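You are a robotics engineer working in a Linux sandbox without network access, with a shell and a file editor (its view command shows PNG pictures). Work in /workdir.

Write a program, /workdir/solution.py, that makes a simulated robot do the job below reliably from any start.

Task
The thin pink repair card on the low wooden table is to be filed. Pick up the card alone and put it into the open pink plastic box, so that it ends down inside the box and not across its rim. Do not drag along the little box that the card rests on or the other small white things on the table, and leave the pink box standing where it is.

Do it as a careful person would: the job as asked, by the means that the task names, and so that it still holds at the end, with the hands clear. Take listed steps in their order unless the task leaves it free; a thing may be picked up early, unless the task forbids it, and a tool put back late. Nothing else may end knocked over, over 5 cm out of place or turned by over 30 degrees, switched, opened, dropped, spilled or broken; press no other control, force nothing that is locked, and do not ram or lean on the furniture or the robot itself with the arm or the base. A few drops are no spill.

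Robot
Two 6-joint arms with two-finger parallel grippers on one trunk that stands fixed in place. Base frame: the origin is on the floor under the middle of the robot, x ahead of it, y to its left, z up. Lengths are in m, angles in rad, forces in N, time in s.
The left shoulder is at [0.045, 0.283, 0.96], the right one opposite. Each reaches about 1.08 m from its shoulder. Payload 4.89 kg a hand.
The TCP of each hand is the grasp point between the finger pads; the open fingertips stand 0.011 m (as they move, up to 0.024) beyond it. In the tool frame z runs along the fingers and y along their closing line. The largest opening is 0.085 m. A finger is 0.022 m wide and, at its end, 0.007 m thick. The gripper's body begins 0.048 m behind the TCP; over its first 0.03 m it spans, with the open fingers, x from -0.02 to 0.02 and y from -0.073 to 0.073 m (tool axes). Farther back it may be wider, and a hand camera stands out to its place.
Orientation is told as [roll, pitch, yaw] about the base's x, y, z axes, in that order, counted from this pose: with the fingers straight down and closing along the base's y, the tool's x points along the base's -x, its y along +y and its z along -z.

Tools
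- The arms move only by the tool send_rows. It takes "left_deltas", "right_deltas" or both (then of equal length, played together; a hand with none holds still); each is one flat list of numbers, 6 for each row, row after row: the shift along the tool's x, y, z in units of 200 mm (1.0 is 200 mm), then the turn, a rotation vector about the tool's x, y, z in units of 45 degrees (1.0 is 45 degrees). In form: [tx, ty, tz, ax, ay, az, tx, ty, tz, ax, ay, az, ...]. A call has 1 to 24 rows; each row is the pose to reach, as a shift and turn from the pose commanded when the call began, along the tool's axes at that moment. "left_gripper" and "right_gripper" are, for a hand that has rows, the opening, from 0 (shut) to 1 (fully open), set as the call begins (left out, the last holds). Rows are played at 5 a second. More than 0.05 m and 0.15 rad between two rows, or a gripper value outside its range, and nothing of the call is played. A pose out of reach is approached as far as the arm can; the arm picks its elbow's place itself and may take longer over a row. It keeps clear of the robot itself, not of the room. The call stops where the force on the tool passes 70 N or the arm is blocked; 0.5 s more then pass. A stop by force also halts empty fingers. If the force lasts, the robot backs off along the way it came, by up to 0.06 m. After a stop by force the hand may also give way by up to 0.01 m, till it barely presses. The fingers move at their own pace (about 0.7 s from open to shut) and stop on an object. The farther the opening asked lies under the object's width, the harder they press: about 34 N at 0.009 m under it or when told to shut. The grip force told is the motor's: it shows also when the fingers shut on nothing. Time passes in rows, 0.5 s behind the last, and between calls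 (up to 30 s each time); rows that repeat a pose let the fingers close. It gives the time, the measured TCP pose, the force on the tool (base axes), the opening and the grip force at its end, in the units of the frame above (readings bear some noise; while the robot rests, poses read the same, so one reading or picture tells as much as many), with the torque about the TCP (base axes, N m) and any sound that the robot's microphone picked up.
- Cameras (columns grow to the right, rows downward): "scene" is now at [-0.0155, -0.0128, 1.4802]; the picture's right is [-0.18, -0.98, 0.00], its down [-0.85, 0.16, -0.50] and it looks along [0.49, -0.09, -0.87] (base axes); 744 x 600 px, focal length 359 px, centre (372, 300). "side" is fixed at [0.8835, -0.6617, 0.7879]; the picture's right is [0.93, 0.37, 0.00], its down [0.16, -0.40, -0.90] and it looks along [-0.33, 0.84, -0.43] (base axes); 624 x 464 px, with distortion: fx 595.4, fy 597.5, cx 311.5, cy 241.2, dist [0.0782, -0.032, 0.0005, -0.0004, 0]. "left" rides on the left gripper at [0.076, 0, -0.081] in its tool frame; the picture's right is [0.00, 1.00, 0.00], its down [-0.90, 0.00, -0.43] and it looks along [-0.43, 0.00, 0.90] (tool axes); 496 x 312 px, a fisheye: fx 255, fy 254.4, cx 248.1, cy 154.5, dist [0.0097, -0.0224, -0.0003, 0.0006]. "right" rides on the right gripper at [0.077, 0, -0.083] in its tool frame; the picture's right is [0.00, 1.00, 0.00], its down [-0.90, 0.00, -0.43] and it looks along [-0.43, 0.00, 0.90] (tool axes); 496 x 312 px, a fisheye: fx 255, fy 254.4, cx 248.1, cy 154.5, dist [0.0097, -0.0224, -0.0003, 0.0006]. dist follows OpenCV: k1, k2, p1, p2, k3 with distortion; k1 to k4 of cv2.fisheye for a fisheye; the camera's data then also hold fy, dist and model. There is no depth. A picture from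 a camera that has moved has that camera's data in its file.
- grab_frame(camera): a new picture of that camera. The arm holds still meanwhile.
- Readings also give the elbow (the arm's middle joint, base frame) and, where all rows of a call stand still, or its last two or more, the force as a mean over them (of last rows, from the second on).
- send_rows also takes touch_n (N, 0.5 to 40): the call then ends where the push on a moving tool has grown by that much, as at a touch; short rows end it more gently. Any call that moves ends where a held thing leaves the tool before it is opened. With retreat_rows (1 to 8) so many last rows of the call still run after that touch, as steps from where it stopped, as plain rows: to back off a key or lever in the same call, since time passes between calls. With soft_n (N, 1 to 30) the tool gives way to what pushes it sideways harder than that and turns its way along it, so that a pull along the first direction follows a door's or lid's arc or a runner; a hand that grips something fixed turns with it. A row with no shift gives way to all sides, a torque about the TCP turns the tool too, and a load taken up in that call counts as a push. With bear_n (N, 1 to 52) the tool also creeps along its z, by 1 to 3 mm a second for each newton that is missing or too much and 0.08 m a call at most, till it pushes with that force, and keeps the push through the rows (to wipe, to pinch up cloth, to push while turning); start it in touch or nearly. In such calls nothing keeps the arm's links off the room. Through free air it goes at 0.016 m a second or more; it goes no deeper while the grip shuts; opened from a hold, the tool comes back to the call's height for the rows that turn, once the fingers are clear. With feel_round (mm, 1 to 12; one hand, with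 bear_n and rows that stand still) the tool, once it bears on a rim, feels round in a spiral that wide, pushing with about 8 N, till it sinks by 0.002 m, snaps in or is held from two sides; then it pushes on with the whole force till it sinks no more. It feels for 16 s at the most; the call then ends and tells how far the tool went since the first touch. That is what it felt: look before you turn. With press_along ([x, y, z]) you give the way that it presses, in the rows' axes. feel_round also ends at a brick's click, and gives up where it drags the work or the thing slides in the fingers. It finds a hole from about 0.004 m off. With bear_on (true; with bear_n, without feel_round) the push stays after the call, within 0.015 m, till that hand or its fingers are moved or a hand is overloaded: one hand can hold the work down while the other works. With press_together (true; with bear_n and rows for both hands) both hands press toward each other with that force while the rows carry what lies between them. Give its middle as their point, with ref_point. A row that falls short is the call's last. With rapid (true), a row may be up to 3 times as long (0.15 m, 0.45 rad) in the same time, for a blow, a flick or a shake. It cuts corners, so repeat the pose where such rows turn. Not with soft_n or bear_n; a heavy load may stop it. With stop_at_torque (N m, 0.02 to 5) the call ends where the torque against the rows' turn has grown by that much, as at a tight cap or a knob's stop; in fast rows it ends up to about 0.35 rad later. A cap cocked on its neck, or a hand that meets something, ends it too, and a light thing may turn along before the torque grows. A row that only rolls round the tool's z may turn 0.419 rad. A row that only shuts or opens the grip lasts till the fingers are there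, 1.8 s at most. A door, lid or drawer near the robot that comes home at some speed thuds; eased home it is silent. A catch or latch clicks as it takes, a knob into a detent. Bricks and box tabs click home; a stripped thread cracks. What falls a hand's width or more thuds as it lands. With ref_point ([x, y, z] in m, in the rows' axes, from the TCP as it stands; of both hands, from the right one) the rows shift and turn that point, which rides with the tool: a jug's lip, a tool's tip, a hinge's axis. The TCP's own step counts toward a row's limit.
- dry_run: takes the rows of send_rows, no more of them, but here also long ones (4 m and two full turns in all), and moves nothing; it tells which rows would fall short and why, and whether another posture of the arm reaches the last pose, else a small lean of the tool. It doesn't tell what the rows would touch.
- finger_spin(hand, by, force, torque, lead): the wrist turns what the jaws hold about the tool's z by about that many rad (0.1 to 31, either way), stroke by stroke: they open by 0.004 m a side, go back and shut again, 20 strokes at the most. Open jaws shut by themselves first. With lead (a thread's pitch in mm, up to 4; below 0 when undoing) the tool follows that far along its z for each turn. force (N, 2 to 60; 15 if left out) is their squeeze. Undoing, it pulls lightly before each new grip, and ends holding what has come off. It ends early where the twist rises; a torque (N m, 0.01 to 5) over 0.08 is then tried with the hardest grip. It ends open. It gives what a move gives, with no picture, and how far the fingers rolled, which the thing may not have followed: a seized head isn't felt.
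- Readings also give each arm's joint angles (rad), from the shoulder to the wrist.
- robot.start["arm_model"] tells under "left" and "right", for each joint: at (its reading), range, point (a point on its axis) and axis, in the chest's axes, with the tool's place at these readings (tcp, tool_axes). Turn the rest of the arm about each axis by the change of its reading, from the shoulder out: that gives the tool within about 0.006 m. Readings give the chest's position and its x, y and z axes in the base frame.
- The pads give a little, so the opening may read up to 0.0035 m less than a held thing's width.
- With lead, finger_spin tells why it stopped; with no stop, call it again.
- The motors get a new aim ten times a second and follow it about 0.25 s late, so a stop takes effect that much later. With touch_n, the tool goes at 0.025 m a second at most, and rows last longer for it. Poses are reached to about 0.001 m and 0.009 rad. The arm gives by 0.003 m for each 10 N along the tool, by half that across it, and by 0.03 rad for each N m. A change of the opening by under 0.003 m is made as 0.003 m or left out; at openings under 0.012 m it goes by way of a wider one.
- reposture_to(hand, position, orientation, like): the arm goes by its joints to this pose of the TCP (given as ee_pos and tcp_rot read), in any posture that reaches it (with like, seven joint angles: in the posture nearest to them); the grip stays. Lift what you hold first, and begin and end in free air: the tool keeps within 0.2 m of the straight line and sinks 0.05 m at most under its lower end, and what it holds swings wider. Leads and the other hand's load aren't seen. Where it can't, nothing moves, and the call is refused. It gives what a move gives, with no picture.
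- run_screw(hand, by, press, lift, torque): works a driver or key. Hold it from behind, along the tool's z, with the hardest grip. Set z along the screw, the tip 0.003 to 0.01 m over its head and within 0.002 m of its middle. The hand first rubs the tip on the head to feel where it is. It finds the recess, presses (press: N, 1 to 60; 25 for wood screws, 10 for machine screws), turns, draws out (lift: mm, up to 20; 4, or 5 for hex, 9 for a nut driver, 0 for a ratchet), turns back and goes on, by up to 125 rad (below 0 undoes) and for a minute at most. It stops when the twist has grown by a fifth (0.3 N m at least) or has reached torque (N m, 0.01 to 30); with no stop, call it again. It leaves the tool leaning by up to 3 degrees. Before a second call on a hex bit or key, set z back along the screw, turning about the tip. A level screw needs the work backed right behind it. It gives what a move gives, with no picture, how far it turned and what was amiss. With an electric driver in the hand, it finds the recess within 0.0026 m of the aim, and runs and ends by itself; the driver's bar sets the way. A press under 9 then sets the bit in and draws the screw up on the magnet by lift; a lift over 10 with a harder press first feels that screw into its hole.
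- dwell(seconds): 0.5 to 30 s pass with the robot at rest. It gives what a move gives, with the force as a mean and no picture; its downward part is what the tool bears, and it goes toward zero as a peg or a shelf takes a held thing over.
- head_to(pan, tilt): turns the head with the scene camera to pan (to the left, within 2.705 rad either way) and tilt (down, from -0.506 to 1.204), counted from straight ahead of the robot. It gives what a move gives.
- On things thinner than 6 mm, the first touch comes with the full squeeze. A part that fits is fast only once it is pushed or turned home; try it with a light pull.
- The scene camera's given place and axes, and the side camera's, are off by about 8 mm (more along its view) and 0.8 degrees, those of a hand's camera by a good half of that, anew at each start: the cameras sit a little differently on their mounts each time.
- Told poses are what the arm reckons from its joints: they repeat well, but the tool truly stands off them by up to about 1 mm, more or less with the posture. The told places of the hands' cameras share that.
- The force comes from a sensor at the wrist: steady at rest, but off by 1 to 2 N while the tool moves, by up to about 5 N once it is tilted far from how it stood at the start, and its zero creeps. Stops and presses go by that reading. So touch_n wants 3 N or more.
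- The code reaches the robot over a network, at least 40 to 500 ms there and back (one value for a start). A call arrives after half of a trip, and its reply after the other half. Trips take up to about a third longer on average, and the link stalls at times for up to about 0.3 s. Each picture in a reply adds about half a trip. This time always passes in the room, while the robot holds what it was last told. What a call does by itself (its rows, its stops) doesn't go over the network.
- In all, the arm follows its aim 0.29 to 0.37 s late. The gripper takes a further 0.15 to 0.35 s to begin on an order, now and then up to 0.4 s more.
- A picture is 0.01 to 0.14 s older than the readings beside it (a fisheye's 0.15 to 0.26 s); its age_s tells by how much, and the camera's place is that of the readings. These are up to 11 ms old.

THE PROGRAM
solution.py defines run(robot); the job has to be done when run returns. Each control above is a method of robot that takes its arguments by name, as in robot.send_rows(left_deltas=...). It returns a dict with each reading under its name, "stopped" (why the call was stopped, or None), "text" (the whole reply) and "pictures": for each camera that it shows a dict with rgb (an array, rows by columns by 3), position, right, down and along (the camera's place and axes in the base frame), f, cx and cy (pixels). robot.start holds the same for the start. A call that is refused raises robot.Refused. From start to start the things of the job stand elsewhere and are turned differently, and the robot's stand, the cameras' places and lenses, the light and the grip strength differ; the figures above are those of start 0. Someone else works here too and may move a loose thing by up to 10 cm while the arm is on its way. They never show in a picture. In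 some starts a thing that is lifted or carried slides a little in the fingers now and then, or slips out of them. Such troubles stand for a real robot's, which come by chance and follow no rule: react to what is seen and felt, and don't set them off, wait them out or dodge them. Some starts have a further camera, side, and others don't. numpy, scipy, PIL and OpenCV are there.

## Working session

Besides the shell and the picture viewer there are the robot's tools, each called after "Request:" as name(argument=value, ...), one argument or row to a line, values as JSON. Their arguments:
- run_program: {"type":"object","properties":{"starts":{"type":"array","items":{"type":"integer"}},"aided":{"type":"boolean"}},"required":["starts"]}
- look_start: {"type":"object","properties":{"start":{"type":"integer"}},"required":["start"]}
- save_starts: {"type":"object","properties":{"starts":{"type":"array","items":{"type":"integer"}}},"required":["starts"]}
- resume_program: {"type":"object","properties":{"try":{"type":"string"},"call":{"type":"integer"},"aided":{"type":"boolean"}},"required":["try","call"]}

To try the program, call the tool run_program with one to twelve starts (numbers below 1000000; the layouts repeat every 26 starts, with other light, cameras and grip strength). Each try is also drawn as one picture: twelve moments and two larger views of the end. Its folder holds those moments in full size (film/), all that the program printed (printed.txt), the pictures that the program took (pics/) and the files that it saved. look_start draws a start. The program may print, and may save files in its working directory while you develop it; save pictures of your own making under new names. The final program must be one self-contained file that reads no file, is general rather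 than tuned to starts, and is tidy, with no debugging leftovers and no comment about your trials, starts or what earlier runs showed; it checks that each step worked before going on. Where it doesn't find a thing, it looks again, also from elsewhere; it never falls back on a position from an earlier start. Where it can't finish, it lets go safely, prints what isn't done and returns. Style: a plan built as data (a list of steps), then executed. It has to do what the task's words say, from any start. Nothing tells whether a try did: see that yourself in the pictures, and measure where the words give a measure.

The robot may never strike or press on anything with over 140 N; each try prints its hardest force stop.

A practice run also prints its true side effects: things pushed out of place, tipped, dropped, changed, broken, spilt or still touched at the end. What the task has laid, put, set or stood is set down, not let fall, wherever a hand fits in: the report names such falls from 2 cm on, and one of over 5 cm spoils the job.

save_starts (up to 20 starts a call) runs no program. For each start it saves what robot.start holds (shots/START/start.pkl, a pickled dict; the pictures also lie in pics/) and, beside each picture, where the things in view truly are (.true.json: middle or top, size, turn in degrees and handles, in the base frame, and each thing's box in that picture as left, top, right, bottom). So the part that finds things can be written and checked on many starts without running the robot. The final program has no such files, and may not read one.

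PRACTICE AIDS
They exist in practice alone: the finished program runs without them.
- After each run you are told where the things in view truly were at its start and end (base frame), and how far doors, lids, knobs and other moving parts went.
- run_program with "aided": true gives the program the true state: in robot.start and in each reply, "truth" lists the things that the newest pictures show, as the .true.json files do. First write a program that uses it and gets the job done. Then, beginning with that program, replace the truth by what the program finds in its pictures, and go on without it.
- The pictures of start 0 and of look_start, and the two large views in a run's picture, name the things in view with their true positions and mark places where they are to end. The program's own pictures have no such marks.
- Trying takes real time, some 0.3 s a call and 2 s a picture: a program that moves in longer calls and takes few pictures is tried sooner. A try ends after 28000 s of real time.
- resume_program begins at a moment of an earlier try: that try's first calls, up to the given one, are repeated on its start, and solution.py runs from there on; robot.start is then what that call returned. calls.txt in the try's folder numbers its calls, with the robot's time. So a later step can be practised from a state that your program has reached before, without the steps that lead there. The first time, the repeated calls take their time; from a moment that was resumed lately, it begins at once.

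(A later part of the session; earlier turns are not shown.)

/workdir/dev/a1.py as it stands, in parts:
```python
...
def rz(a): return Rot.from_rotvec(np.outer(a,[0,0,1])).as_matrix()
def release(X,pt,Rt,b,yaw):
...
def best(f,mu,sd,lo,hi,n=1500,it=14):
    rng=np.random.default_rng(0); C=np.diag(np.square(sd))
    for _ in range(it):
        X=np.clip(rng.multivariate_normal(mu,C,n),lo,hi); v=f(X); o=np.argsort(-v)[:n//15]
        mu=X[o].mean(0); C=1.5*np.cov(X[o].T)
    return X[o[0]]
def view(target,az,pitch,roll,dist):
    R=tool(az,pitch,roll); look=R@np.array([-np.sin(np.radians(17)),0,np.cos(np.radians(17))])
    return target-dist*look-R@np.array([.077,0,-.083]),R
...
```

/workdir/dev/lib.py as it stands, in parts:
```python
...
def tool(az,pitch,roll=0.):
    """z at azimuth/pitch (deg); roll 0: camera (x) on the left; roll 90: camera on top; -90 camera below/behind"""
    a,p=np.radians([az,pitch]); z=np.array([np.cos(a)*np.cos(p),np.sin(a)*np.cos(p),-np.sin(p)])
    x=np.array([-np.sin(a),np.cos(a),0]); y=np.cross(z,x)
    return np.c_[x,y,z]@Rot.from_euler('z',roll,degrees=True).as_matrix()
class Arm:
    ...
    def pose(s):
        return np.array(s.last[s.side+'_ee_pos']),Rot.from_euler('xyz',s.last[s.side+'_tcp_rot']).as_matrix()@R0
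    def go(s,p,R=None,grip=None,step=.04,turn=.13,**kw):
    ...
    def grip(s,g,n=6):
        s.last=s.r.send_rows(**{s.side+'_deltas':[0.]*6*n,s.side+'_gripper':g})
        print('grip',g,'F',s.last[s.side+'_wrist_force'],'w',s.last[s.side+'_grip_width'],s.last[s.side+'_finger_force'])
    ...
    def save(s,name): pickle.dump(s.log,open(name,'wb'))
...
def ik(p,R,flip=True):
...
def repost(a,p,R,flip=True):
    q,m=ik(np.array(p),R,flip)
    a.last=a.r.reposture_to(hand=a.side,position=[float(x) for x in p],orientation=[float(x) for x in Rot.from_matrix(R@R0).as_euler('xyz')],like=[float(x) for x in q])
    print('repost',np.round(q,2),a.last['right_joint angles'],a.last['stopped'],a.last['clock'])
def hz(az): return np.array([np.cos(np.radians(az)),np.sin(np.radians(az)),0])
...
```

```bash
cd /workdir && cat runs/007_start4/printed.txt; echo ------; cat runs/007_start18/printed.txt; echo -----; cat runs/007_start5/printed.txt; cat cam.py; cat summ.py; cat sheet.py
```

```text
repost [-0.18  1.   -0.    2.13  0.87 -0.91 -0.46] [-0.178, 0.998, 0.0, 2.129, 0.869, -0.909, -0.468] None 3.7
go [ 0.8169 -0.016   0.4718] err [0.3 1.  0.5] rot [-0.23  0.18 -0.21] F [1.4, 0.5, -0.1] w 0.0851 0.1 q [0.311, 1.7, 0.0, 0.358, -0.393, -1.485, -0.094] []
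SEE box card [0.612, 0.167, 0.33] 45.0 0 in tool [-175.8 -250.9   40.4] box [0.907, 0.026, 0.304] 46.0 tack [0.612, 0.167, 0.313] w 0.0851
go [ 0.6462 -0.0168  0.473 ] err [-0.5 -0.4 -0. ] rot [ 0.57 -0.02  0.19] F [2.0, 1.2, -0.4] w 0.0851 0.1 q [0.288, 1.344, 0.0, 1.36, 0.374, -1.204, -0.339] []
SEE both card [0.612, 0.167, 0.33] 45.0 0 in tool [ -40.7 -155.9  171.9] box [0.907, 0.026, 0.304] 46.0 tack [0.612, 0.167, 0.313] w 0.0851
go [0.542  0.097  0.4111] err [-0.9 -0.4 -0.1] rot [-0.21  0.02 -0.07] F [1.6, 1.2, -0.5] w 0.0851 0.1 q [0.578, 1.461, 0.0, 1.241, 0.335, -1.419, -0.148] []
SEE top card [0.612, 0.167, 0.33] 45.0 0 in tool [ 13.4   0.8 127.9] box [0.907, 0.026, 0.304] 46.0 tack [0.612, 0.167, 0.313] w 0.0851
go [0.5588 0.0876 0.3841] err [ 0.3  0.1 -0.4] rot [ 0.16 -0.27  0.15] F [1.9, 1.5, -0.8] w 0.0164 0.0 q [0.525, 1.555, 0.0, 1.302, 0.75, -1.34, -1.707] []
SEE low card [0.612, 0.167, 0.33] 45.0 0 in tool [ 18.2  -0.  107.9] box [0.907, 0.026, 0.304] 46.0 tack [0.612, 0.167, 0.313] w 0.0164
go [0.5226 0.0861 0.3613] err [0.1 0.  0.2] rot [-0.08 -0.02  0.12] F [3.7, 2.4, -1.0] w 0.0164 0.1 q [0.548, 1.792, 0.0, 1.311, 1.477, -1.335, -1.585] []
go [0.5332 0.0967 0.3313] err [ 0.1 -0.2  0.8] rot [ 0.09  0.09 -0.  ] F [3.7, 1.8, -0.7] w 0.0164 0.0 q [0.557, 1.871, 0.0, 1.173, 1.421, -1.344, -1.581] []
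go [0.5544 0.1179 0.3313] err [-0.4  0.4 -0.5] rot [-0.03 -0.04 -0.28] F [3.3, 1.8, -1.1] w 0.0164 0.1 q [0.572, 1.885, 0.0, 1.073, 1.333, -1.358, -1.578] []
go [0.5544 0.1179 0.3363] err [-0.2  0.2  0.1] rot [-0.03 -0.04 -0.28] F [3.5, 1.7, -1.5] w 0.0164 0.1 q [0.572, 1.869, 0.0, 1.093, 1.337, -1.358, -1.578] []
grip 0 F [3.3, 1.8, -1.5] w 0.002 21.1
SEE pinch1 card [0.613, 0.167, 0.333] 45.0 2 in tool [-7.   1.1 76.2] box [0.907, 0.026, 0.304] 46.0 tack [0.612, 0.167, 0.313] w 0.002
go [0.5497 0.116  0.3363] err [ 0.5 -0.   0.2] rot [ 0.32 -0.02  0.12] F [3.6, 2.1, -1.5] w 0.002 21.8 q [0.572, 1.871, 0.0, 1.105, 1.356, -1.36, -1.583] []
go [0.5449 0.1141 0.3363] err [-0.1 -0.3 -0.8] rot [ 0.09 -0.03 -0.11] F [3.5, 2.2, -0.8] w 0.002 21.9 q [0.576, 1.869, 0.0, 1.121, 1.367, -1.361, -1.58] []
go [0.5403 0.1122 0.3363] err [ 0.2 -0.   0.1] rot [ 0.03 -0.04 -0.34] F [3.2, 2.1, -0.8] w 0.002 22.1 q [0.578, 1.864, 0.0, 1.138, 1.375, -1.363, -1.578] []
grip 0.19 F [3.6, 2.3, -0.7] w 0.016 0.0
go [0.5403 0.1122 0.3313] err [ 0.1 -0.1  0.1] rot [0. 0. 0.] F [3.4, 2.2, -1.1] w 0.016 0.1 q [0.578, 1.876, 0.0, 1.121, 1.372, -1.363, -1.578] []
go [0.512  0.0839 0.3313] err [0.2 0.3 0.5] rot [-0.06  0.14  0.45] F [3.4, 2.6, -0.8] w 0.016 0.1 q [0.559, 1.868, 0.0, 1.239, 1.482, -1.346, -1.585] []
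go [0.5447 0.0819 0.3841] err [-1.3 -0.3 -0.8] rot [ 0.1   0.12 -0.2 ] F [1.9, 1.7, -0.8] w 0.016 0.0 q [0.534, 1.546, 0.0, 1.353, 0.791, -1.356, -1.695] []
SEE low2 card [0.599, 0.161, 0.33] 45.0 0 in tool [ 17.1   1.3 109.3] box [0.907, 0.026, 0.304] 46.0 tack [0.612, 0.167, 0.313] w 0.016
go [0.496  0.115  0.3613] err [0.6 0.1 0.7] rot [-0.31 -0.08  0.18] F [3.2, 1.6, -0.9] w 0.016 0.0 q [0.806, 1.798, 0.0, 1.21, 1.375, -1.904, -1.553] []
go [0.5094 0.1218 0.3313] err [-6.3 -3.8 14.9] rot [-0.02  0.01 -0.29] F [2.7, 1.8, -0.6] w 0.016 0.0 q [0.801, 1.843, 0.0, 1.14, 1.354, -1.899, -1.548] []
go [0.5361 0.1355 0.3313] err [-31.1 -16.4  13.7] rot [-0.14 -0.1  -0.28] F [3.0, 2.0, -0.8] w 0.016 0.1 q [0.799, 1.847, 0.0, 1.131, 1.347, -1.897, -1.548] []
go [0.5361 0.1355 0.3363] err [-27.4 -14.2   7.6] rot [-0.14 -0.1  -0.28] F [2.3, 1.5, -0.9] w 0.016 0.1 q [0.798, 1.85, 0.0, 1.115, 1.337, -1.895, -1.548] []
grip 0 F [2.7, 1.8, -0.9] w 0.0 22.6
SEE pinch2 card [0.599, 0.161, 0.33] 45.0 0 in tool [-5.9 -9.7 98.8] box [0.907, 0.026, 0.304] 46.0 tack [0.612, 0.167, 0.313] w 0.0
go [0.5361 0.1355 0.4063] err [ 0.3  0.5 -0.5] rot [-0.48 -0.08  0.18] F [2.8, 2.5, -1.0] w 0.0 22.8 q [0.778, 1.705, 0.0, 1.22, 1.292, -1.876, -1.555] []
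SEE lifted card [0.599, 0.161, 0.33] 45.0 0 in tool [ -6.  -71.6  71.6] box [0.907, 0.026, 0.304] 46.0 tack [0.612, 0.167, 0.313] w 0.0
PLAN xy [-5.2  5.8] psi,dl,th [ 7. 24. 43.] gap 12 marg [3.6 3.6 3.6 3.7]
go [0.8102 0.0096 0.43  ] err [ 0.1 -1.3  0.4] rot [ 0.29  0.11 -0.15] F [2.3, 1.7, -0.6] w 0.0 22.3 q [0.33, 1.681, 0.0, 0.867, 0.719, -1.45, -1.6] []
SEE carried card [0.599, 0.161, 0.33] 45.0 0 in tool [ 229.4 -128.9  -93.8] box [0.907, 0.026, 0.304] 46.0 tack [0.612, 0.167, 0.313] w 0.0
go [0.8478 0.0233 0.4773] err [0.  0.7 0.8] rot [-0.04 -0.37  0.04] F [2.0, 1.1, -0.6] w 0.0 22.0 q [0.335, 1.651, 0.0, 0.574, 0.117, -1.463, -2.182] []
SEE hover card [0.599, 0.161, 0.33] 45.0 0 in tool [308.4 -58.1 -64.1] box [0.907, 0.026, 0.304] 46.0 tack [0.612, 0.167, 0.313] w 0.0
go [0.8478 0.0233 0.4173] err [-0.6 -0.2 -0.8] rot [-0.02  0.25  0.03] F [2.0, 1.4, -0.8] w 0.0 22.3 q [0.339, 1.841, 0.0, 0.33, 0.07, -1.475, -2.178] []
go [0.8478 0.0233 0.3973] err [ 0.6  0.4 -0.2] rot [-0.02  0.25  0.03] F [2.2, 1.5, 0.0] w 0.0 22.7 q [0.337, 1.955, 0.0, 0.138, -0.01, -1.475, -2.178] []
SEE down card [0.599, 0.161, 0.33] 45.0 0 in tool [ 271.6    1.6 -108.6] box [0.907, 0.026, 0.304] 46.0 tack [0.612, 0.167, 0.313] w 0.0
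grip 0.14 F [1.9, 1.4, -0.4] w 0.0121 0.1
SEE open card [0.599, 0.161, 0.33] 45.0 0 in tool [ 271.5    1.5 -108.6] box [0.907, 0.026, 0.304] 46.0 tack [0.612, 0.167, 0.313] w 0.0121
go [0.8207 0.0101 0.415 ] err [ 0.2 -0.6  0.5] rot [-0.16 -0.34  0.09] F [2.4, 1.5, -0.4] w 0.0121 0.0 q [0.328, 1.724, 0.0, 0.609, 0.223, -1.457, -2.185] []
SEE off card [0.599, 0.161, 0.33] 45.0 0 in tool [273.2   1.9 -69.8] box [0.907, 0.026, 0.304] 46.0 tack [0.612, 0.167, 0.313] w 0.0121
go [0.8207 0.0101 0.465 ] err [ 0.3  0.  -0. ] rot [-0.19  0.05 -0.25] F [1.7, 1.5, -0.8] w 0.0121 0.1 q [0.332, 1.595, 0.0, 0.756, 0.244, -1.468, -2.178] []
go [ 0.8169 -0.016   0.4718] err [-0.6 -0.2 -0.3] rot [ 0.03 -0.28  0.23] F [1.1, 1.2, -0.1] w 0.0851 0.1 q [0.311, 1.686, 0.0, 0.393, -0.363, -1.491, -0.101] []
SEE end card [0.599, 0.161, 0.33] 45.0 0 in tool [-183.6 -253.2   28.9] box [0.907, 0.026, 0.304] 46.0 tack [0.612, 0.167, 0.313] w 0.0851
------
repost [-0.18  1.   -0.    2.13  0.87 -0.91 -0.46] [-0.178, 0.998, 0.0, 2.129, 0.871, -0.904, -0.466] None 3.7
go [ 0.7409 -0.031   0.4718] err [ 0.4 -1.3 -1.8] rot [ 0.27  0.24 -0.25] F [-2.0, 0.9, -1.6] w 0.0853 0.0 q [0.325, 1.466, 0.0, 0.918, -0.065, -1.503, -0.082] []
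SEE box card [0.577, 0.132, 0.33] 45.0 0 in tool [-151.6 -217.9   55.8] box [0.831, 0.011, 0.304] 135.0 tack [0.577, 0.132, 0.313] w 0.0853
go [ 0.5907 -0.0418  0.473 ] err [0.5 0.3 0.3] rot [ 0.17 -0.08  0.19] F [0.4, 0.3, -2.0] w 0.0853 0.1 q [0.265, 1.293, 0.0, 1.562, 0.518, -1.182, -0.354] []
SEE both card [0.577, 0.132, 0.33] 45.0 0 in tool [ -37.2 -133.4  177.9] box [0.831, 0.011, 0.304] 135.0 tack [0.577, 0.132, 0.313] w 0.0853
go [0.507  0.062  0.4111] err [-0.9 -1.3  0.2] rot [-0.27 -0.09 -0.07] F [0.2, 0.0, -1.9] w 0.0853 0.1 q [0.553, 1.415, 0.0, 1.422, 0.468, -1.403, -0.164] []
SEE top card [0.577, 0.132, 0.33] 45.0 0 in tool [ 13.4   0.3 128.6] box [0.831, 0.011, 0.304] 135.0 tack [0.577, 0.132, 0.313] w 0.0853
go [0.5238 0.0526 0.3841] err [ 0.8  0.8 -0. ] rot [-0.18 -0.04  0.09] F [0.4, 0.9, -1.5] w 0.0165 0.2 q [0.499, 1.527, 0.0, 1.457, 0.867, -1.325, -1.721] []
SEE low card [0.577, 0.132, 0.33] 45.0 0 in tool [ 18.5  -0.2 107.3] box [0.831, 0.011, 0.304] 135.0 tack [0.577, 0.132, 0.313] w 0.0165
go [0.4876 0.0511 0.3613] err [-0.8 -0.3  0.1] rot [-0.02 -0.07  0.23] F [1.8, -0.2, -1.9] w 0.0165 0.0 q [0.517, 1.798, 0.0, 1.44, 1.613, -1.302, -1.588] []
go [0.4982 0.0617 0.3313] err [-0.2 -0.6  0.2] rot [ 0.03 -0.03 -0.23] F [0.5, -0.7, -3.2] w 0.0165 0.1 q [0.525, 1.868, 0.0, 1.311, 1.553, -1.311, -1.581] []
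go [0.5194 0.0829 0.3313] err [ 0.   0.4 -0.7] rot [-0.08 -0.03 -0.23] F [-0.4, -0.4, -2.9] w 0.0165 0.2 q [0.546, 1.869, 0.0, 1.223, 1.468, -1.332, -1.581] []
go [0.5194 0.0829 0.3363] err [-0.2  0.2  0. ] rot [ 0.2  -0.01  0.17] F [1.3, 0.2, -2.9] w 0.0165 0.1 q [0.546, 1.857, 0.0, 1.241, 1.478, -1.332, -1.585] []
grip 0 F [1.2, 0.3, -3.0] w 0.002 21.9
SEE pinch1 card [0.577, 0.132, 0.334] 45.0 1 in tool [-6.2  1.3 75.4] box [0.831, 0.011, 0.304] 135.0 tack [0.577, 0.132, 0.313] w 0.002
go [0.5071 0.0916 0.3363] err [ 0.8  0.1 -0.1] rot [-0.2   0.38 -0.25] F [-0.3, 0.5, -3.6] w 0.002 21.4 q [0.681, 1.855, 0.0, 1.218, 1.447, -1.644, -1.564] []
go [0.4965 0.1019 0.3363] err [ 3.1 -2.7  0. ] rot [ 0.2  -2.53  0.13] F [-0.5, 0.0, -3.6] w 0.002 21.9 q [0.775, 1.862, 0.0, 1.166, 1.405, -1.868, -1.557] []
go [0.4884 0.1126 0.3363] err [ 11.2 -13.5   0. ] rot [  0.2  -12.42   0.63] F [-0.4, 0.2, -3.5] w 0.002 21.8 q [0.775, 1.862, 0.0, 1.166, 1.405, -1.868, -1.557] []
grip 0.19 F [-0.6, 0.2, -3.4] w 0.016 0.0
go [0.4884 0.1126 0.3313] err [ 10.3 -12.6   5.1] rot [0. 0. 0.] F [0.1, 0.1, -3.5] w 0.016 0.0 q [0.778, 1.862, 0.0, 1.164, 1.405, -1.871, -1.557] []
go [0.4498 0.1023 0.3313] err [47.1 -2.1  4.2] rot [0. 0. 0.] F [-0.4, 0.4, -3.8] w 0.016 0.0 q [0.782, 1.864, 0.0, 1.164, 1.405, -1.873, -1.555] []
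go [0.5097 0.0469 0.3841] err [-0.2  0.3  0.7] rot [-0.13  0.28  0.3 ] F [0.4, 0.8, -3.1] w 0.016 0.0 q [0.506, 1.522, 0.0, 1.504, 0.915, -1.335, -1.717] []
SEE low2 card [0.574, 0.123, 0.33] 36.0 0 in tool [  8.5   2.4 113.3] box [0.831, 0.011, 0.304] 135.0 tack [0.577, 0.132, 0.313] w 0.016
go [0.5321 0.0205 0.3613] err [ 0.4  0.  -0.2] rot [ 0.03  0.09 -0.18] F [4.3, -1.8, -1.7] w 0.016 0.0 q [0.168, 1.803, 0.0, 1.234, 1.337, -0.417, -1.684] []
go [0.5357 0.035  0.3313] err [-0.4  0.3  0.2] rot [ 0.32 -0.48 -0.09] F [3.5, -3.2, 1.7] w 0.0173 0.0 q [0.197, 1.883, 0.0, 1.103, 1.304, -0.435, -1.67] []
STOP stopped in row 1 (right hand): the force on the tool changed by as much as was asked; the commanded pose now lies on the row's line, as far along as the tool got
go [0.543  0.0641 0.3313] err [-1.9 -8.4 -0.8] rot [-0.37  0.09 -0.01] F [3.7, -1.8, -2.0] w 0.016 0.3 q [0.239, 1.885, 0.0, 1.061, 1.25, -0.489, -1.681] []
go [0.543  0.0641 0.3363] err [-1.3 -2.1  0. ] rot [-0.25  0.14 -0.29] F [0.6, -9.2, -0.4] w 0.016 0.0 q [0.253, 1.873, 0.0, 1.072, 1.255, -0.504, -1.669] []
grip 0 F [3.9, -2.1, -2.0] w 0.0015 21.2
SEE pinch2 card [0.567, 0.147, 0.335] 38.0 1 in tool [-3.2  2.2 86.8] box [0.831, 0.011, 0.304] 135.0 tack [0.577, 0.147, 0.313] w 0.0015
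go [0.543  0.0641 0.4063] err [-0.4  0.4 -1. ] rot [ 0.09 -0.13  0.12] F [3.4, -2.0, -2.1] w 0.0015 21.4 q [0.257, 1.703, 0.0, 1.276, 1.304, -0.501, -1.665] []
SEE lifted card [0.566, 0.148, 0.404] 38.0 1 in tool [-2.7  3.1 86.6] box [0.831, 0.011, 0.304] 135.0 tack [0.577, 0.147, 0.313] w 0.0015
PLAN xy [-3.3  0. ] psi,dl,th [ 0.  0. 47.] gap 3 marg [22.8  9.1  9.1  9.9]
go [ 0.7557 -0.0065  0.43  ] err [ 0.  -1.6 -0.1] rot [-0.17  0.11 -0.15] F [-2.8, 2.2, -3.5] w 0.0015 21.3 q [0.475, 1.641, 0.0, 0.983, 0.77, -1.932, -1.468] []
SEE carried card [0.842, -0.003, 0.41] -32.0 12 in tool [-3.6  3.4 88.6] box [0.831, 0.011, 0.304] 135.0 tack [0.577, 0.147, 0.313] w 0.0015
go [0.7932 0.0072 0.477 ] err [-0.7  0.4  0.1] rot [ 0.07  0.33 -0.01] F [-3.2, 2.2, -3.3] w 0.0015 21.3 q [0.454, 1.581, 0.0, 0.721, 0.105, -1.864, -0.766] []
SEE hover card [0.867, 0.01, 0.429] -41.0 44 in tool [-2.8  4.3 88.6] box [0.831, 0.011, 0.304] 135.0 tack [0.577, 0.147, 0.313] w 0.0015
go [0.7932 0.0072 0.417 ] err [1.1 0.9 0.2] rot [ 0.53 -0.55  0.27] F [-3.4, 2.7, -1.0] w 0.0032 23.1 q [0.45, 1.735, 0.0, 0.555, 0.11, -1.857, -0.777] []
go [0.7932 0.0072 0.397 ] err [-0.5 -0.8  0.4] rot [ 0.22 -0.01 -0.02] F [-2.6, 2.5, -0.1] w 0.0045 24.4 q [0.45, 1.794, 0.0, 0.475, 0.077, -1.861, -0.768] []
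SEE down card [0.878, 0.002, 0.38] -37.0 29 in tool [ 7.8 34.1 79.8] box [0.856, 0.003, 0.304] 128.0 tack [0.577, 0.147, 0.313] w 0.0045
grip 0.14 F [-2.5, 1.3, -2.4] w 0.012 0.0
SEE open card [0.877, 0.003, 0.377] -38.0 26 in tool [ 8.6 32.8 79.8] box [0.856, 0.003, 0.304] 128.0 tack [0.577, 0.147, 0.313] w 0.012
go [0.7644 0.0042 0.4166] err [0.1 0.2 0.1] rot [ 0.11 -0.22 -0.44] F [-1.7, 2.1, -3.3] w 0.012 0.2 q [0.466, 1.667, 0.0, 0.726, 0.199, -1.868, -0.752] []
SEE off card [0.865, 0.01, 0.305] -51.0 0 in tool [-25.2 -27.3 145.7] box [0.857, 0.003, 0.304] 128.0 tack [0.577, 0.147, 0.313] w 0.012
go [0.7644 0.0042 0.4666] err [-0.4 -0.  -0.4] rot [-0.02 -0.21  0.29] F [-2.3, 1.5, -3.4] w 0.012 0.1 q [0.464, 1.543, 0.0, 0.855, 0.206, -1.864, -0.764] []
go [ 0.7409 -0.031   0.4718] err [0.3 0.1 0.6] rot [ 0.24 -0.22  0.05] F [-0.4, 1.5, -2.0] w 0.0853 0.2 q [0.326, 1.461, 0.0, 0.925, -0.058, -1.504, -0.086] []
SEE end card [0.865, 0.01, 0.305] -51.0 0 in tool [ -9.2  14.4 211.5] box [0.857, 0.003, 0.304] 128.0 tack [0.577, 0.147, 0.313] w 0.0853
-----
repost [-0.18  1.   -0.    2.13  0.87 -0.91 -0.46] [-0.176, 0.997, 0.0, 2.129, 0.869, -0.911, -0.463] None 3.8
go [ 0.8459 -0.12    0.4718] err [-0.3  0.2 -0.7] rot [ 0.02 -0.11 -0.16] F [0.3, 0.1, -1.6] w 0.0853 0.1 q [0.152, 1.623, 0.0, 0.539, -0.298, -1.389, -0.216] []
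SEE box card [0.648, 0.061, 0.33] 45.0 0 in tool [-170.1 -246.9   41.7] box [0.936, -0.078, 0.304] -41.0 tack [0.648, 0.061, 0.313] w 0.0853
go [ 0.6787 -0.1218  0.473 ] err [-0.2 -0.6  1.1] rot [-0.02  0.21  0.45] F [0.2, 0.1, -1.9] w 0.0853 0.1 q [0.066, 1.344, 0.0, 1.381, 0.312, -1.044, -0.52] []
SEE both card [0.648, 0.061, 0.33] 45.0 0 in tool [ -39.1 -151.5  175.6] box [0.936, -0.078, 0.304] -41.0 tack [0.648, 0.061, 0.313] w 0.0853
go [ 0.578  -0.009   0.4111] err [0.8 0.5 0.3] rot [-0.12 -0.21 -0.27] F [0.2, -0.2, -1.8] w 0.0853 0.0 q [0.354, 1.428, 0.0, 1.386, 0.414, -1.267, -0.309] []
SEE top card [0.648, 0.061, 0.33] 45.0 0 in tool [ 11.3   0.  127. ] box [0.936, -0.078, 0.304] -41.0 tack [0.648, 0.061, 0.313] w 0.0853
go [ 0.5948 -0.0184  0.3841] err [-0.7  0.2 -0.1] rot [0.1  0.32 0.15] F [0.6, -0.3, -1.9] w 0.016 0.1 q [0.29, 1.538, 0.0, 1.419, 0.81, -1.15, -1.836] []
SEE low card [0.648, 0.061, 0.33] 45.0 0 in tool [1.850e+01 1.000e-01 1.084e+02] box [0.936, -0.078, 0.304] -41.0 tack [0.648, 0.061, 0.313] w 0.016
go [ 0.5586 -0.0199  0.3613] err [ 0.  -0.4 -0.1] rot [-0.2  -0.1  -0.28] F [1.5, 0.5, -3.0] w 0.016 0.1 q [0.267, 1.796, 0.0, 1.426, 1.587, -1.051, -1.597] []
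go [ 0.5692 -0.0093  0.3313] err [-0.1 -0.1  0.2] rot [-0.08 -0.3   0.13] F [1.6, 0.0, -2.7] w 0.016 0.1 q [0.284, 1.866, 0.0, 1.295, 1.531, -1.066, -1.602] []
go [0.5904 0.0119 0.3313] err [-0.1  0.1  0.7] rot [-0.08  0.21  0.1 ] F [1.2, 0.2, -2.6] w 0.016 0.1 q [0.325, 1.868, 0.0, 1.216, 1.452, -1.114, -1.599] []
go [0.5904 0.0119 0.3363] err [ 0.8  0.  -0.4] rot [-0.08  0.33  0.1 ] F [1.2, 0.4, -3.2] w 0.016 0.1 q [0.323, 1.857, 0.0, 1.229, 1.452, -1.114, -1.599] []
grip 0 F [0.9, 0.4, -2.9] w 0.002 23.5
SEE pinch1 card [0.648, 0.061, 0.334] 45.0 1 in tool [-5.1  1.8 74.8] box [0.936, -0.078, 0.304] -41.0 tack [0.648, 0.061, 0.313] w 0.002
go [0.5781 0.0206 0.3363] err [-0.2 -0.3 -0.7] rot [-0.2  -0.41  0.02] F [2.1, 0.6, -3.2] w 0.002 24.2 q [0.442, 1.855, 0.0, 1.244, 1.473, -1.391, -1.58] []
go [0.5675 0.0309 0.3363] err [0.2 0.3 0.4] rot [ 0.2   0.27 -0.01] F [1.9, 0.9, -4.0] w 0.002 23.6 q [0.583, 1.859, 0.0, 1.204, 1.442, -1.723, -1.562] []
go [0.5594 0.0416 0.3363] err [-0.8 -0.3  0.1] rot [-0.14 -0.01 -0.11] F [1.7, 0.8, -2.9] w 0.002 23.7 q [0.7, 1.866, 0.0, 1.126, 1.361, -2.007, -1.543] []
grip 0.19 F [1.9, 1.2, -3.2] w 0.016 0.1
go [0.5594 0.0416 0.3313] err [ 0.6 -0.2 -0.4] rot [0.   0.01 0.11] F [1.7, 1.0, -2.8] w 0.016 0.0 q [0.698, 1.878, 0.0, 1.105, 1.351, -2.007, -1.552] []
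go [0.5208 0.0313 0.3313] err [-0.2  0.4  0.5] rot [-0.   -0.01 -0.11] F [1.9, 0.9, -3.7] w 0.016 0.1 q [0.74, 1.868, 0.0, 1.199, 1.431, -2.049, -1.546] []
go [ 0.5807 -0.0241  0.3841] err [-1.  -0.3 -0.9] rot [0.33 0.14 0.05] F [0.3, 0.0, -2.3] w 0.016 0.1 q [0.283, 1.536, 0.0, 1.466, 0.853, -1.141, -1.838] []
SEE low2 card [0.632, 0.056, 0.33] 15.0 0 in tool [ 20.1   0.2 107.8] box [0.936, -0.078, 0.304] -41.0 tack [0.648, 0.061, 0.313] w 0.016
go [ 0.5561 -0.0247  0.3613] err [ 0.4 -0.2  0.3] rot [-0.2  -0.11  0.01] F [1.7, 0.5, -2.8] w 0.016 0.1 q [0.168, 1.792, 0.0, 1.4, 1.545, -0.778, -1.627] []
go [ 0.5647 -0.0124  0.3313] err [-0.2 -0.1  0.4] rot [-0.03 -0.22  0.01] F [1.3, 0.2, -2.5] w 0.016 0.1 q [0.195, 1.868, 0.0, 1.272, 1.497, -0.805, -1.62] []
go [0.5819 0.0121 0.3313] err [-0.1  0.7 -0.3] rot [ 0.32  0.27 -0.42] F [0.8, 0.2, -2.6] w 0.016 0.1 q [0.25, 1.874, 0.0, 1.192, 1.435, -0.866, -1.604] []
go [0.5819 0.0121 0.3363] err [ 0.9 -0.7 -0.1] rot [-0.08 -0.11  0.01] F [1.1, 0.3, -2.9] w 0.016 0.3 q [0.243, 1.857, 0.0, 1.211, 1.424, -0.852, -1.618] []
grip 0 F [1.0, 0.2, -3.1] w 0.0024 24.4
SEE pinch2 card [0.633, 0.056, 0.333] 15.0 3 in tool [-15.7   0.1  65.1] box [0.936, -0.078, 0.304] -41.0 tack [0.648, 0.061, 0.313] w 0.0024
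go [0.5819 0.0121 0.4063] err [-1.2  1.   0.2] rot [0.03 0.03 0.4 ] F [1.1, 0.2, -2.9] w 0.0024 24.3 q [0.248, 1.688, 0.0, 1.421, 1.468, -0.86, -1.621] []
SEE lifted card [0.631, 0.057, 0.403] 15.0 3 in tool [-16.   -0.3  64.9] box [0.936, -0.078, 0.304] -41.0 tack [0.648, 0.061, 0.313] w 0.0024
PLAN xy [-3.8 -2.8] psi,dl,th [ 1. -7. 48.] gap 3 marg [8.4 8.4 8.3 8.8]
go [ 0.857  -0.1061  0.43  ] err [ 0.6 -1.  -1.3] rot [-0.11  0.14 -0.04] F [1.1, 1.0, -2.7] w 0.0024 24.2 q [0.225, 1.677, 0.0, 0.878, 0.721, -1.597, -1.564] []
SEE carried card [0.922, -0.11, 0.412] -30.0 15 in tool [-15.5   0.2  64.8] box [0.936, -0.078, 0.304] -41.0 tack [0.648, 0.061, 0.313] w 0.0024
go [ 0.8946 -0.0924  0.4794] err [-0.5 -0.4 -0.4] rot [-0.05  0.15  0.  ] F [0.4, 0.8, -2.8] w 0.0024 23.7 q [0.232, 1.632, 0.0, 0.62, 0.15, -1.599, -0.864] []
SEE hover card [0.946, -0.094, 0.438] -36.0 48 in tool [-15.   -0.2  64.4] box [0.936, -0.078, 0.304] -41.0 tack [0.648, 0.061, 0.313] w 0.0024
go [ 0.8946 -0.0924  0.4194] err [0.5 0.6 0.7] rot [0.06 0.07 0.06] F [0.5, 0.7, -2.0] w 0.0024 24.4 q [0.232, 1.81, 0.0, 0.389, 0.099, -1.6, -0.864] []
go [ 0.8946 -0.0924  0.3994] err [ 0.2 -0.3 -0.4] rot [0.06 0.07 0.06] F [1.1, 0.6, -2.0] w 0.0024 24.7 q [0.23, 1.895, 0.0, 0.264, 0.059, -1.599, -0.866] []
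SEE down card [0.947, -0.097, 0.356] -40.0 48 in tool [-18.7   0.2  65.1] box [0.936, -0.078, 0.304] -41.0 tack [0.648, 0.061, 0.313] w 0.0024
grip 0.14 F [0.7, 0.8, -2.1] w 0.0119 0.1
SEE open card [0.945, -0.095, 0.351] -41.0 48 in tool [-20.2  -4.9  66.2] box [0.936, -0.078, 0.304] -41.0 tack [0.648, 0.061, 0.313] w 0.0119
go [ 0.865  -0.0984  0.417 ] err [-1.   0.   0.3] rot [ 0.12 -0.01  0.12] F [1.0, 1.0, -1.9] w 0.0119 0.0 q [0.234, 1.707, 0.0, 0.651, 0.258, -1.6, -0.864] []
SEE off card [0.928, -0.085, 0.305] -38.0 0 in tool [-40.4 -49.9 113. ] box [0.936, -0.078, 0.304] -41.0 tack [0.648, 0.061, 0.313] w 0.0119
go [ 0.865  -0.0984  0.467 ] err [ 0.7  0.3 -0.1] rot [ 0.   -0.01  0.12] F [0.7, 0.7, -2.3] w 0.0119 0.1 q [0.234, 1.583, 0.0, 0.782, 0.267, -1.6, -0.864] []
go [ 0.8459 -0.12    0.4718] err [-0.2 -0.6 -0.6] rot [-0.01  0.12  0.14] F [0.3, 0.1, -1.7] w 0.0853 0.0 q [0.15, 1.627, 0.0, 0.531, -0.309, -1.388, -0.225] []
SEE end card [0.928, -0.085, 0.305] -38.0 0 in tool [-37.8   2.4 185. ] box [0.936, -0.078, 0.304] -41.0 tack [0.648, 0.061, 0.313] w 0.0853
import numpy as np, cv2, pickle
def project(c,P):
    P=np.asarray(P,float); d=P-np.asarray(c['position'])
    x,y,z=d@np.asarray(c['right']),d@np.asarray(c['down']),d@np.asarray(c['along'])
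    m=c.get('model'); f=c['f']; fy=c.get('fy',f)
    if m=='fisheye':
        r=np.hypot(x,y)+1e-12; t=np.arctan2(r,z); k=c['dist']
        td=t*(1+k[0]*t**2+k[1]*t**4+k[2]*t**6+k[3]*t**8)
        a,b=x/r*td,y/r*td
    else:
        a,b=x/z,y/z
        if m=='radial':
            k1,k2,p1,p2,k3=c['dist']; r2=a*a+b*b; g=1+k1*r2+k2*r2**2+k3*r2**3
            a,b=a*g+2*p1*a*b+p2*(r2+2*a*a), b*g+p1*(r2+2*b*b)+2*p2*a*b
    return np.stack([f*a+c['cx'],fy*b+c['cy']],-1)
def ray(c,px):
    px=np.asarray(px,float).reshape(-1,1,2); m=c.get('model'); f=c['f']; fy=c.get('fy',f)
    K=np.array([[f,0,c['cx']],[0,fy,c['cy']],[0,0,1]])
    if m=='fisheye': n=cv2.fisheye.undistortPoints(px,K,np.asarray(c['dist'],float))
    else: n=cv2.undistortPoints(px,K,np.asarray(c.get('dist',[0,0,0,0,0]),float))
    n=n.reshape(-1,2)
    d=n[:,:1]*np.asarray(c['right'])+n[:,1:]*np.asarray(c['down'])+np.asarray(c['along'])
    return d/np.linalg.norm(d,axis=1,keepdims=True)
def onz(c,px,z):
    d=ray(c,px); p=np.asarray(c['position']); return p+d*((z-p[2])/d[:,2:])
U=np.array([1,1,0])/2**.5; V=np.array([1,-1,0])/2**.5
def ortho(c,o,z,ur=(-.15,.25),vr=(-.1,.45),res=0.0005):
    u=np.arange(ur[1],ur[0],-res); v=np.arange(vr[0],vr[1],res)
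    P=np.array([o[0],o[1],z])+u[:,None,None]*U+v[None,:,None]*V
    q=project(c,P).astype(np.float32)
    im=cv2.remap(np.ascontiguousarray(c['rgb'][:,:,::-1]),q[...,0],q[...,1],cv2.INTER_CUBIC)
    for uu in np.arange(np.ceil(ur[0]/.05)*.05,ur[1],.05):
        for vv in np.arange(np.ceil(vr[0]/.05)*.05,vr[1],.05):
            cv2.drawMarker(im,(int((vv-vr[0])/res),int((ur[1]-uu)/res)),(0,255,0) if abs(uu)+abs(vv)>1e-6 else (255,0,0),0,8)
    return im
def load(s): return pickle.load(open(f'shots/{s}/start.pkl','rb'))
import pickle,json,glob,sys,numpy as np
def truth(s):
    T={}
    for f in glob.glob(f'shots/{s}/pics/*.true.json'):
        for t in json.load(open(f))['things']:
            n=t['name']
            if n=='lid': n='lid%.2f_%.2f'%tuple(t['centre'][:2])
            T.setdefault(n,t)
    return T
if __name__=='__main__':
  for s in sorted(int(x.split('/')[1]) for x in glob.glob('shots/*')):
    d=pickle.load(open(f'shots/{s}/start.pkl','rb'))
    print('==',s,list(d['pictures']),d['left_ee_pos'],d['left_tcp_rot'],d['right_ee_pos'],d['right_tcp_rot'],d['chest position'],d['head pan, tilt'])
    for n,t in truth(s).items():
        if 'plimsoll' in n: continue
        print('   ',n,t.get('centre',t.get('top')),t.get('size'),t.get('yaw'),t.get('tilt'),t.get('foot_top_z'))
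import pickle,cv2,numpy as np,glob,sys
d=sys.argv[1]; cams=sys.argv[2].split(','); nc=int(sys.argv[3]) if len(sys.argv)>3 else 3
fs=[f for f in sorted(glob.glob(d+'/pics/*.png')) if f.split('_')[-1][:-4] in cams and '/000_' not in f]
if len(sys.argv)>4: a,b=map(int,sys.argv[4].split(':')); fs=fs[a:b]
ims=[]
for f in fs:
    i=cv2.imread(f); i=cv2.resize(i,(int(i.shape[1]*400/i.shape[0]),400),interpolation=cv2.INTER_CUBIC)
    i=np.pad(i,((0,0),(0,640-i.shape[1]),(0,0))); cv2.putText(i,f.split('/')[-1],(5,20),0,.7,(0,255,0),2); ims.append(i)
while len(ims)%nc: ims.append(ims[0]*0)
cv2.imwrite('o.png',np.vstack([np.hstack(ims[i:i+nc]) for i in range(0,len(ims),nc)]))
```

```bash
cd /workdir && cat > dev/d1.py <<'EOF'
def run(robot):
    a=Arm(robot)
    repost(a,[.55,-.22,.6],tool(35,30,90))
    a.go([.55,.08,.45],tool(40,20,0))
    p0,Ra=a.pose()
    def dry(p,Rb):
        d=Ra.T@(p-p0); w=Rot.from_matrix(Ra.T@Rb).as_rotvec(); n=8
        rows=[np.r_[d*k/n/.2,w*k/n/(np.pi/4)] for k in range(1,n+1)]
        o=robot.dry_run(right_deltas=[float(x) for x in np.ravel(rows)])
        return o
    first=True
    for az,P in [(25,3),(15,3),(25,10),(15,10),(5,10),(25,18),(15,18),(5,18),(-10,18),(15,25),(0,25),(65,18),(75,18),(85,18),(75,10)]:
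        for tip in ([.545,.135,.33],):
            R=tool(az,P); p=np.array(tip)-.024*R[:,2]-.03*hz(az)
            o=dry(p,R)
            if first: print({k:v for k,v in o.items() if k!='truth'}); first=False
            print(az,P,'wrist',np.round(p-.242*R[:,2],3),'marg %.3f'%ik(p,R)[1],o['text'][:330])
EOF
cat dev/lib.py dev/d1.py > solution.py
```

```text
(no output)
```

Request:
run_program(
  starts=[18],
  aided=true,
)

```text
start 18: the program ran to its end; ended at 8 s after 17 calls; force stops 0; side effects: none; picture: runs/008_start18/film.png
truly, at the start (base frame, m): index card middle [0.577, 0.132, 0.33], turned 45.0 degrees; pink box top [0.831, 0.011, 0.304], turned 135.0 degrees; lid middle [0.577, 0.132, 0.324], turned 15.0 degrees; empty tack box middle [0.577, 0.132, 0.313], turned 15.0 degrees; black cable middle [0.717, -0.04, 0.303]; black work shoe middle [0.955, 0.318, 0.519], turned -137.0 degrees; lid middle [0.58, 0.057, 0.322], turned 145.0 degrees; power bank middle [0.668, 0.073, 0.311], turned 17.0 degrees; empty earphone case middle [0.58, 0.057, 0.312], turned 145.0 degrees; pink lunch box middle [0.831, 0.011, 0.334], turned 135.0 degrees; black plimsoll middle [0.426, 0.458, 0.25], turned -136.0 degrees; navy running shoe middle [0.864, 0.518, 0.368], turned 138.0 degrees
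truly, at the end (base frame, m): index card middle [0.577, 0.132, 0.33], turned 45.0 degrees; pink box top [0.831, 0.011, 0.304], turned 135.0 degrees; lid middle [0.58, 0.057, 0.322], turned 145.0 degrees; lid middle [0.577, 0.132, 0.324], turned 15.0 degrees; empty earphone case middle [0.58, 0.057, 0.312], turned 145.0 degrees; empty tack box middle [0.577, 0.132, 0.313], turned 15.0 degrees; power bank middle [0.668, 0.073, 0.311], turned 17.0 degrees; black cable middle [0.717, -0.04, 0.303]; low wooden table top [0.721, 0.042, 0.3], turned 45.0 degrees; pink lunch box middle [0.831, 0.011, 0.334], turned 135.0 degrees; black work shoe middle [0.955, 0.318, 0.519], turned -137.0 degrees; grey running shoe middle [0.269, 0.352, 0.287], turned 130.0 degrees; black plimsoll middle [0.426, 0.458, 0.25], turned -136.0 degrees; black tub middle [0.346, 0.038, 0.079], turned 45.0 degrees; navy running shoe middle [0.864, 0.518, 0.368], turned 138.0 degrees
.01  0.344] marg 0.027 right hand would fall short: row 8 (row 8: the arm would meet the robot's body; short by 0.01 m and 0.035 rad; no clear posture reaches the last pose from here; it does with the tool turned by [-0.105, 0.244, 0.0] rad about the base axes)
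15 3 wrist [0.259 0.058 0.344] marg 0.017 right hand would fall short: row 7, 8 (row 7: the arm would meet the robot's body; short by 0.006 m and 0.017 rad; no clear posture reaches the last pose from here; it does with the tool turned by [-0.07, 0.244, 0.0] rad about the base axes)
25 10 wrist [0.28  0.012 0.376] marg 0.053 every row is in reach
15 10 wrist [0.263 0.059 0.376] marg 0.040 right hand would fall short: row 8 (row 8: the arm would meet the robot's body; short by 0.009 m and 0.035 rad; no clear posture reaches the last pose from here; it does with the tool turned by [-0.07, 0.244, 0.0] rad about the base axes)
5 10 wrist [0.254 0.11  0.376] marg 0.017 right hand would fall short: row 7, 8 (row 7: the arm would meet the robot's body; short by 0.004 m and 0.017 rad; no clear posture reaches the last pose from here; it does with the tool turned by [0.017, 0.192, 0.175] rad about the base axes)
25 18 wrist [0.289 0.015 0.412] marg 0.077 every row is in reach
15 18 wrist [0.272 0.062 0.412] marg 0.059 every row is in reach
5 18 wrist [0.263 0.11  0.412] marg 0.030 right hand would fall short: row 8 (row 8: the arm would meet the robot's body; short by 0.011 m and 0.052 rad; no clear posture reaches the last pose from here; it does with the tool turned by [0.035, 0.192, 0.175] rad about the base axes)
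-10 18 wrist [0.266 0.184 0.412] marg -0.041 right hand would fall short: row 7, 8 (row 7: the arm would meet the robot's body; short by 0.016 m and 0.105 rad; no clear posture reaches the last pose from here; it does with the tool turned by [0.175, 0.349, 0.349] rad about the base axes)
15 25 wrist [0.283 0.065 0.442] marg 0.070 every row is in reach
0 25 wrist [0.274 0.135 0.442] marg 0.016 right hand would fall short: row 8 (row 8: the arm would meet the robot's body; short by 0.013 m and 0.07 rad; no clear posture reaches the last pose from here; it does with the tool turned by [0.087, 0.192, 0.175] rad about the base axes)
65 18 wrist [ 0.425 -0.121  0.412] marg 0.079 every row is in reach
75 18 wrist [ 0.472 -0.138  0.412] marg 0.060 every row is in reach
85 18 wrist [ 0.52  -0.147  0.412] marg 0.024 every row is in reach
75 10 wrist [ 0.469 -0.147  0.376] marg 0.045 every row is in reach
```

View /workdir/start0/pics/000_scene.png

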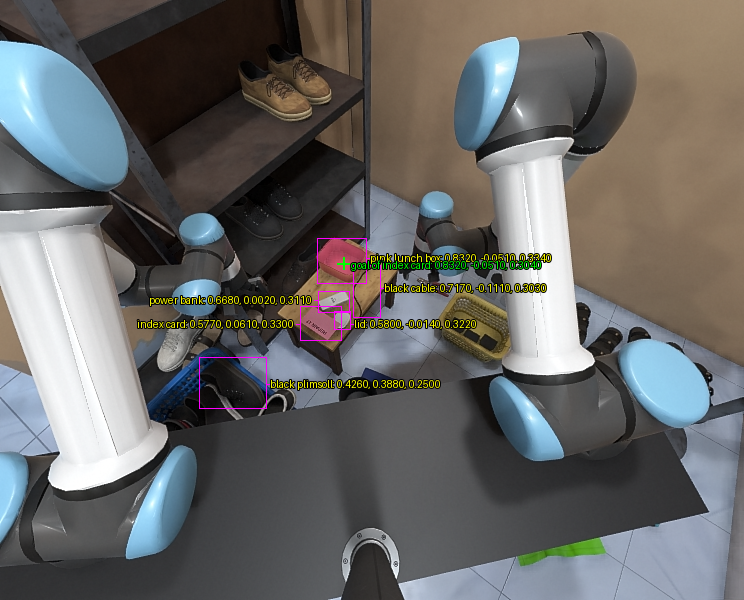

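View /workdir/start0/pics/000_side.png

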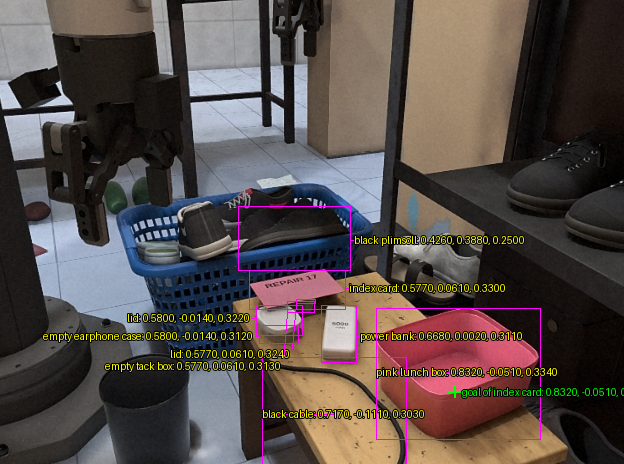

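```bash
cd /workdir && sed -n '1,/^def run/p' dev/a1.py | head -n -1 > dev/plan.py && cat > dev/a2.py <<'EOF'
def run(robot):
    a=Arm(robot); st={}
    def see(tag,*cams):
        for cm in cams:
            o=robot.grab_frame(camera=cm); p,R=a.pose()
            for t in o['truth']: st[t['name']]=t
            a.log.append(dict(tag=tag,cam=cm,pic=o['pictures'][cm],truth=o['truth'],p=p,R=R,w=a.last['right_grip_width']))
        t=st['index card']; k=st['pink box']
        print('SEE',tag,'t',a.last['clock'],'card',t['centre'],t['yaw'],t['tilt'],'in tool',np.round(R.T@(np.array(t['centre'])-p)*1e3,1),'box',k['top'],k['yaw'],'tack',st.get('empty tack box',{}).get('centre'),'w',a.last['right_grip_width'])
        return np.array(t['centre']),(t['yaw']+45)%180-45,np.array(k['top']),(k['yaw']+90)%180-90
    for t in robot.start['truth']: st[t['name']]=t
    c=np.array(st['index card']['centre']); b=np.array(st['pink box']['top'])
    print('START',c,b)
    repost(a,[.55,-.22,.6],tool(35,30,90))
    a.go(*view(b+[0,0,.06],25,50,90,.24)); c,cy,b,yaw=see('box','right')
    a.go(*view((b+c)/2,45,40,90,.32)); c,cy,b,yaw=see('both','right')
    a.go(*view(c,45,45,90,.22)); c,cy,b,yaw=see('top','right')
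    a.go(*view(c,45,30,0,.2),grip=.26); c,cy,b,yaw=see('low','right')
    P=18
    def pinch(c,cy,phi,tx,ty):
        R=tool(cy+phi,P); tip=c+tx*hz(cy)+ty*hz(cy+90)-[0,0,.004]; p=tip-.024*R[:,2]
        a.go(p-.055*hz(cy+phi)+[0,0,.03],R); a.go(p-.04*hz(cy+phi),R); a.go(p,R,touch_n=4); see('in','right')
        R2=tool(cy+phi,10); p2=tip+[0,0,.02]-.024*R2[:,2]
        a.go(p2,R2,step=.007); see('raised','right'); a.grip(0,1)
        return p2,R2,p,R
    phi,ty,turn=(-18,.019,0) if yaw>0 else (40,-.014,-25)
    if turn:
        p,R,pi,Ri=pinch(c,cy,10,-.0635+.02,.008); see('pinch1','right')
        c2=c-.008*U-.006*V
        for f in (.33,.67,1):
            T=rz([np.radians(turn*f)])[0]; p2=c+(c2-c)*f+T@(p-c); a.go(p2,T@R)
        see('turned','right')
        a.grip(.26,1); see('opened','right'); a.go(c2+T@(pi-c),T@Ri,step=.007); a.go(c2+T@(pi-c)-.04*hz(cy+10+turn))
        a.go(*view(c2,45,30,0,.2)); c,cy,b,yaw=see('low2','right','scene')
    tx=-.0635+.024*np.cos(np.radians(phi))+(.003 if phi>0 else 0)
    p,R,_,_=pinch(c,cy,phi,tx,ty); see('pinch2','right')
    a.go(p+[0,0,.06],R); c,cy,b,yaw=see('lifted','right','scene','left')
    def inhand():
        p,R=a.pose(); x=np.cross(R[:,1],hz(cy+90)); x/=np.linalg.norm(x); x*=np.sign(x@R[:,2])
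        Rc=np.c_[x,np.cross(R[:,1],x),R[:,1]]; pt=Rc.T@(p-c); pt[2]=0; Rt=Rc.T@R
        print('INHAND tip',np.round((pt+.024*Rt[:,2])*1e3,1),'phi %.1f'%np.degrees(np.arctan2(Rt[1,2],Rt[0,2])),'planned',tx,ty,phi)
        return pt,Rt
    pt,Rt=inhand()
    a.go(b-.12*hz(20)+[0,0,.12],tool(20,15)); c,cy,b,yaw=see('carried','right','scene','left')
    pt,Rt=inhand()
    f=lambda X:release(X,pt,Rt,b,yaw)[0]
    def score(X):
        m=np.minimum(f(X),.012); return m.min(1)+.05*m.mean(1)-.002*X[:,4]-.003*abs(X[:,3])-.15*X[:,5]
    x=best(score,np.array([0,0,0,0,.7,.006]),[.01,.01,.25,.6,.3,.005],[-1,-1,-2,-2,0,.003],[1,1,2,2,1.4,.012])
    m,pr,Rr=[k[0] for k in release(x[None],pt,Rt,b,yaw)]
    print('PLAN xy',np.round(x[:2]*1e3,1),'psi,dl,th',np.round(np.degrees(x[2:5])),'gap %.0f'%(x[5]*1e3),'marg',np.round(m*1e3,1))
    a.go(pr+[0,0,.08],Rr); see('hover','right','left')
    a.go(pr+[0,0,.02],Rr); a.go(pr,Rr,touch_n=4); see('down','right')
    a.grip(.14,1)
    a.go(pr-.035*Rr[:,2],Rr,step=.005); see('off','right')
    a.go(pr-.035*Rr[:,2]+[0,0,.05],Rr)
    a.go(*view(b+[0,0,.06],25,50,90,.24),grip=1); see('end','right')
    a.save('e.pkl')
EOF
cat dev/lib.py dev/plan.py dev/a2.py > solution.py
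```

```text
(no output)
```

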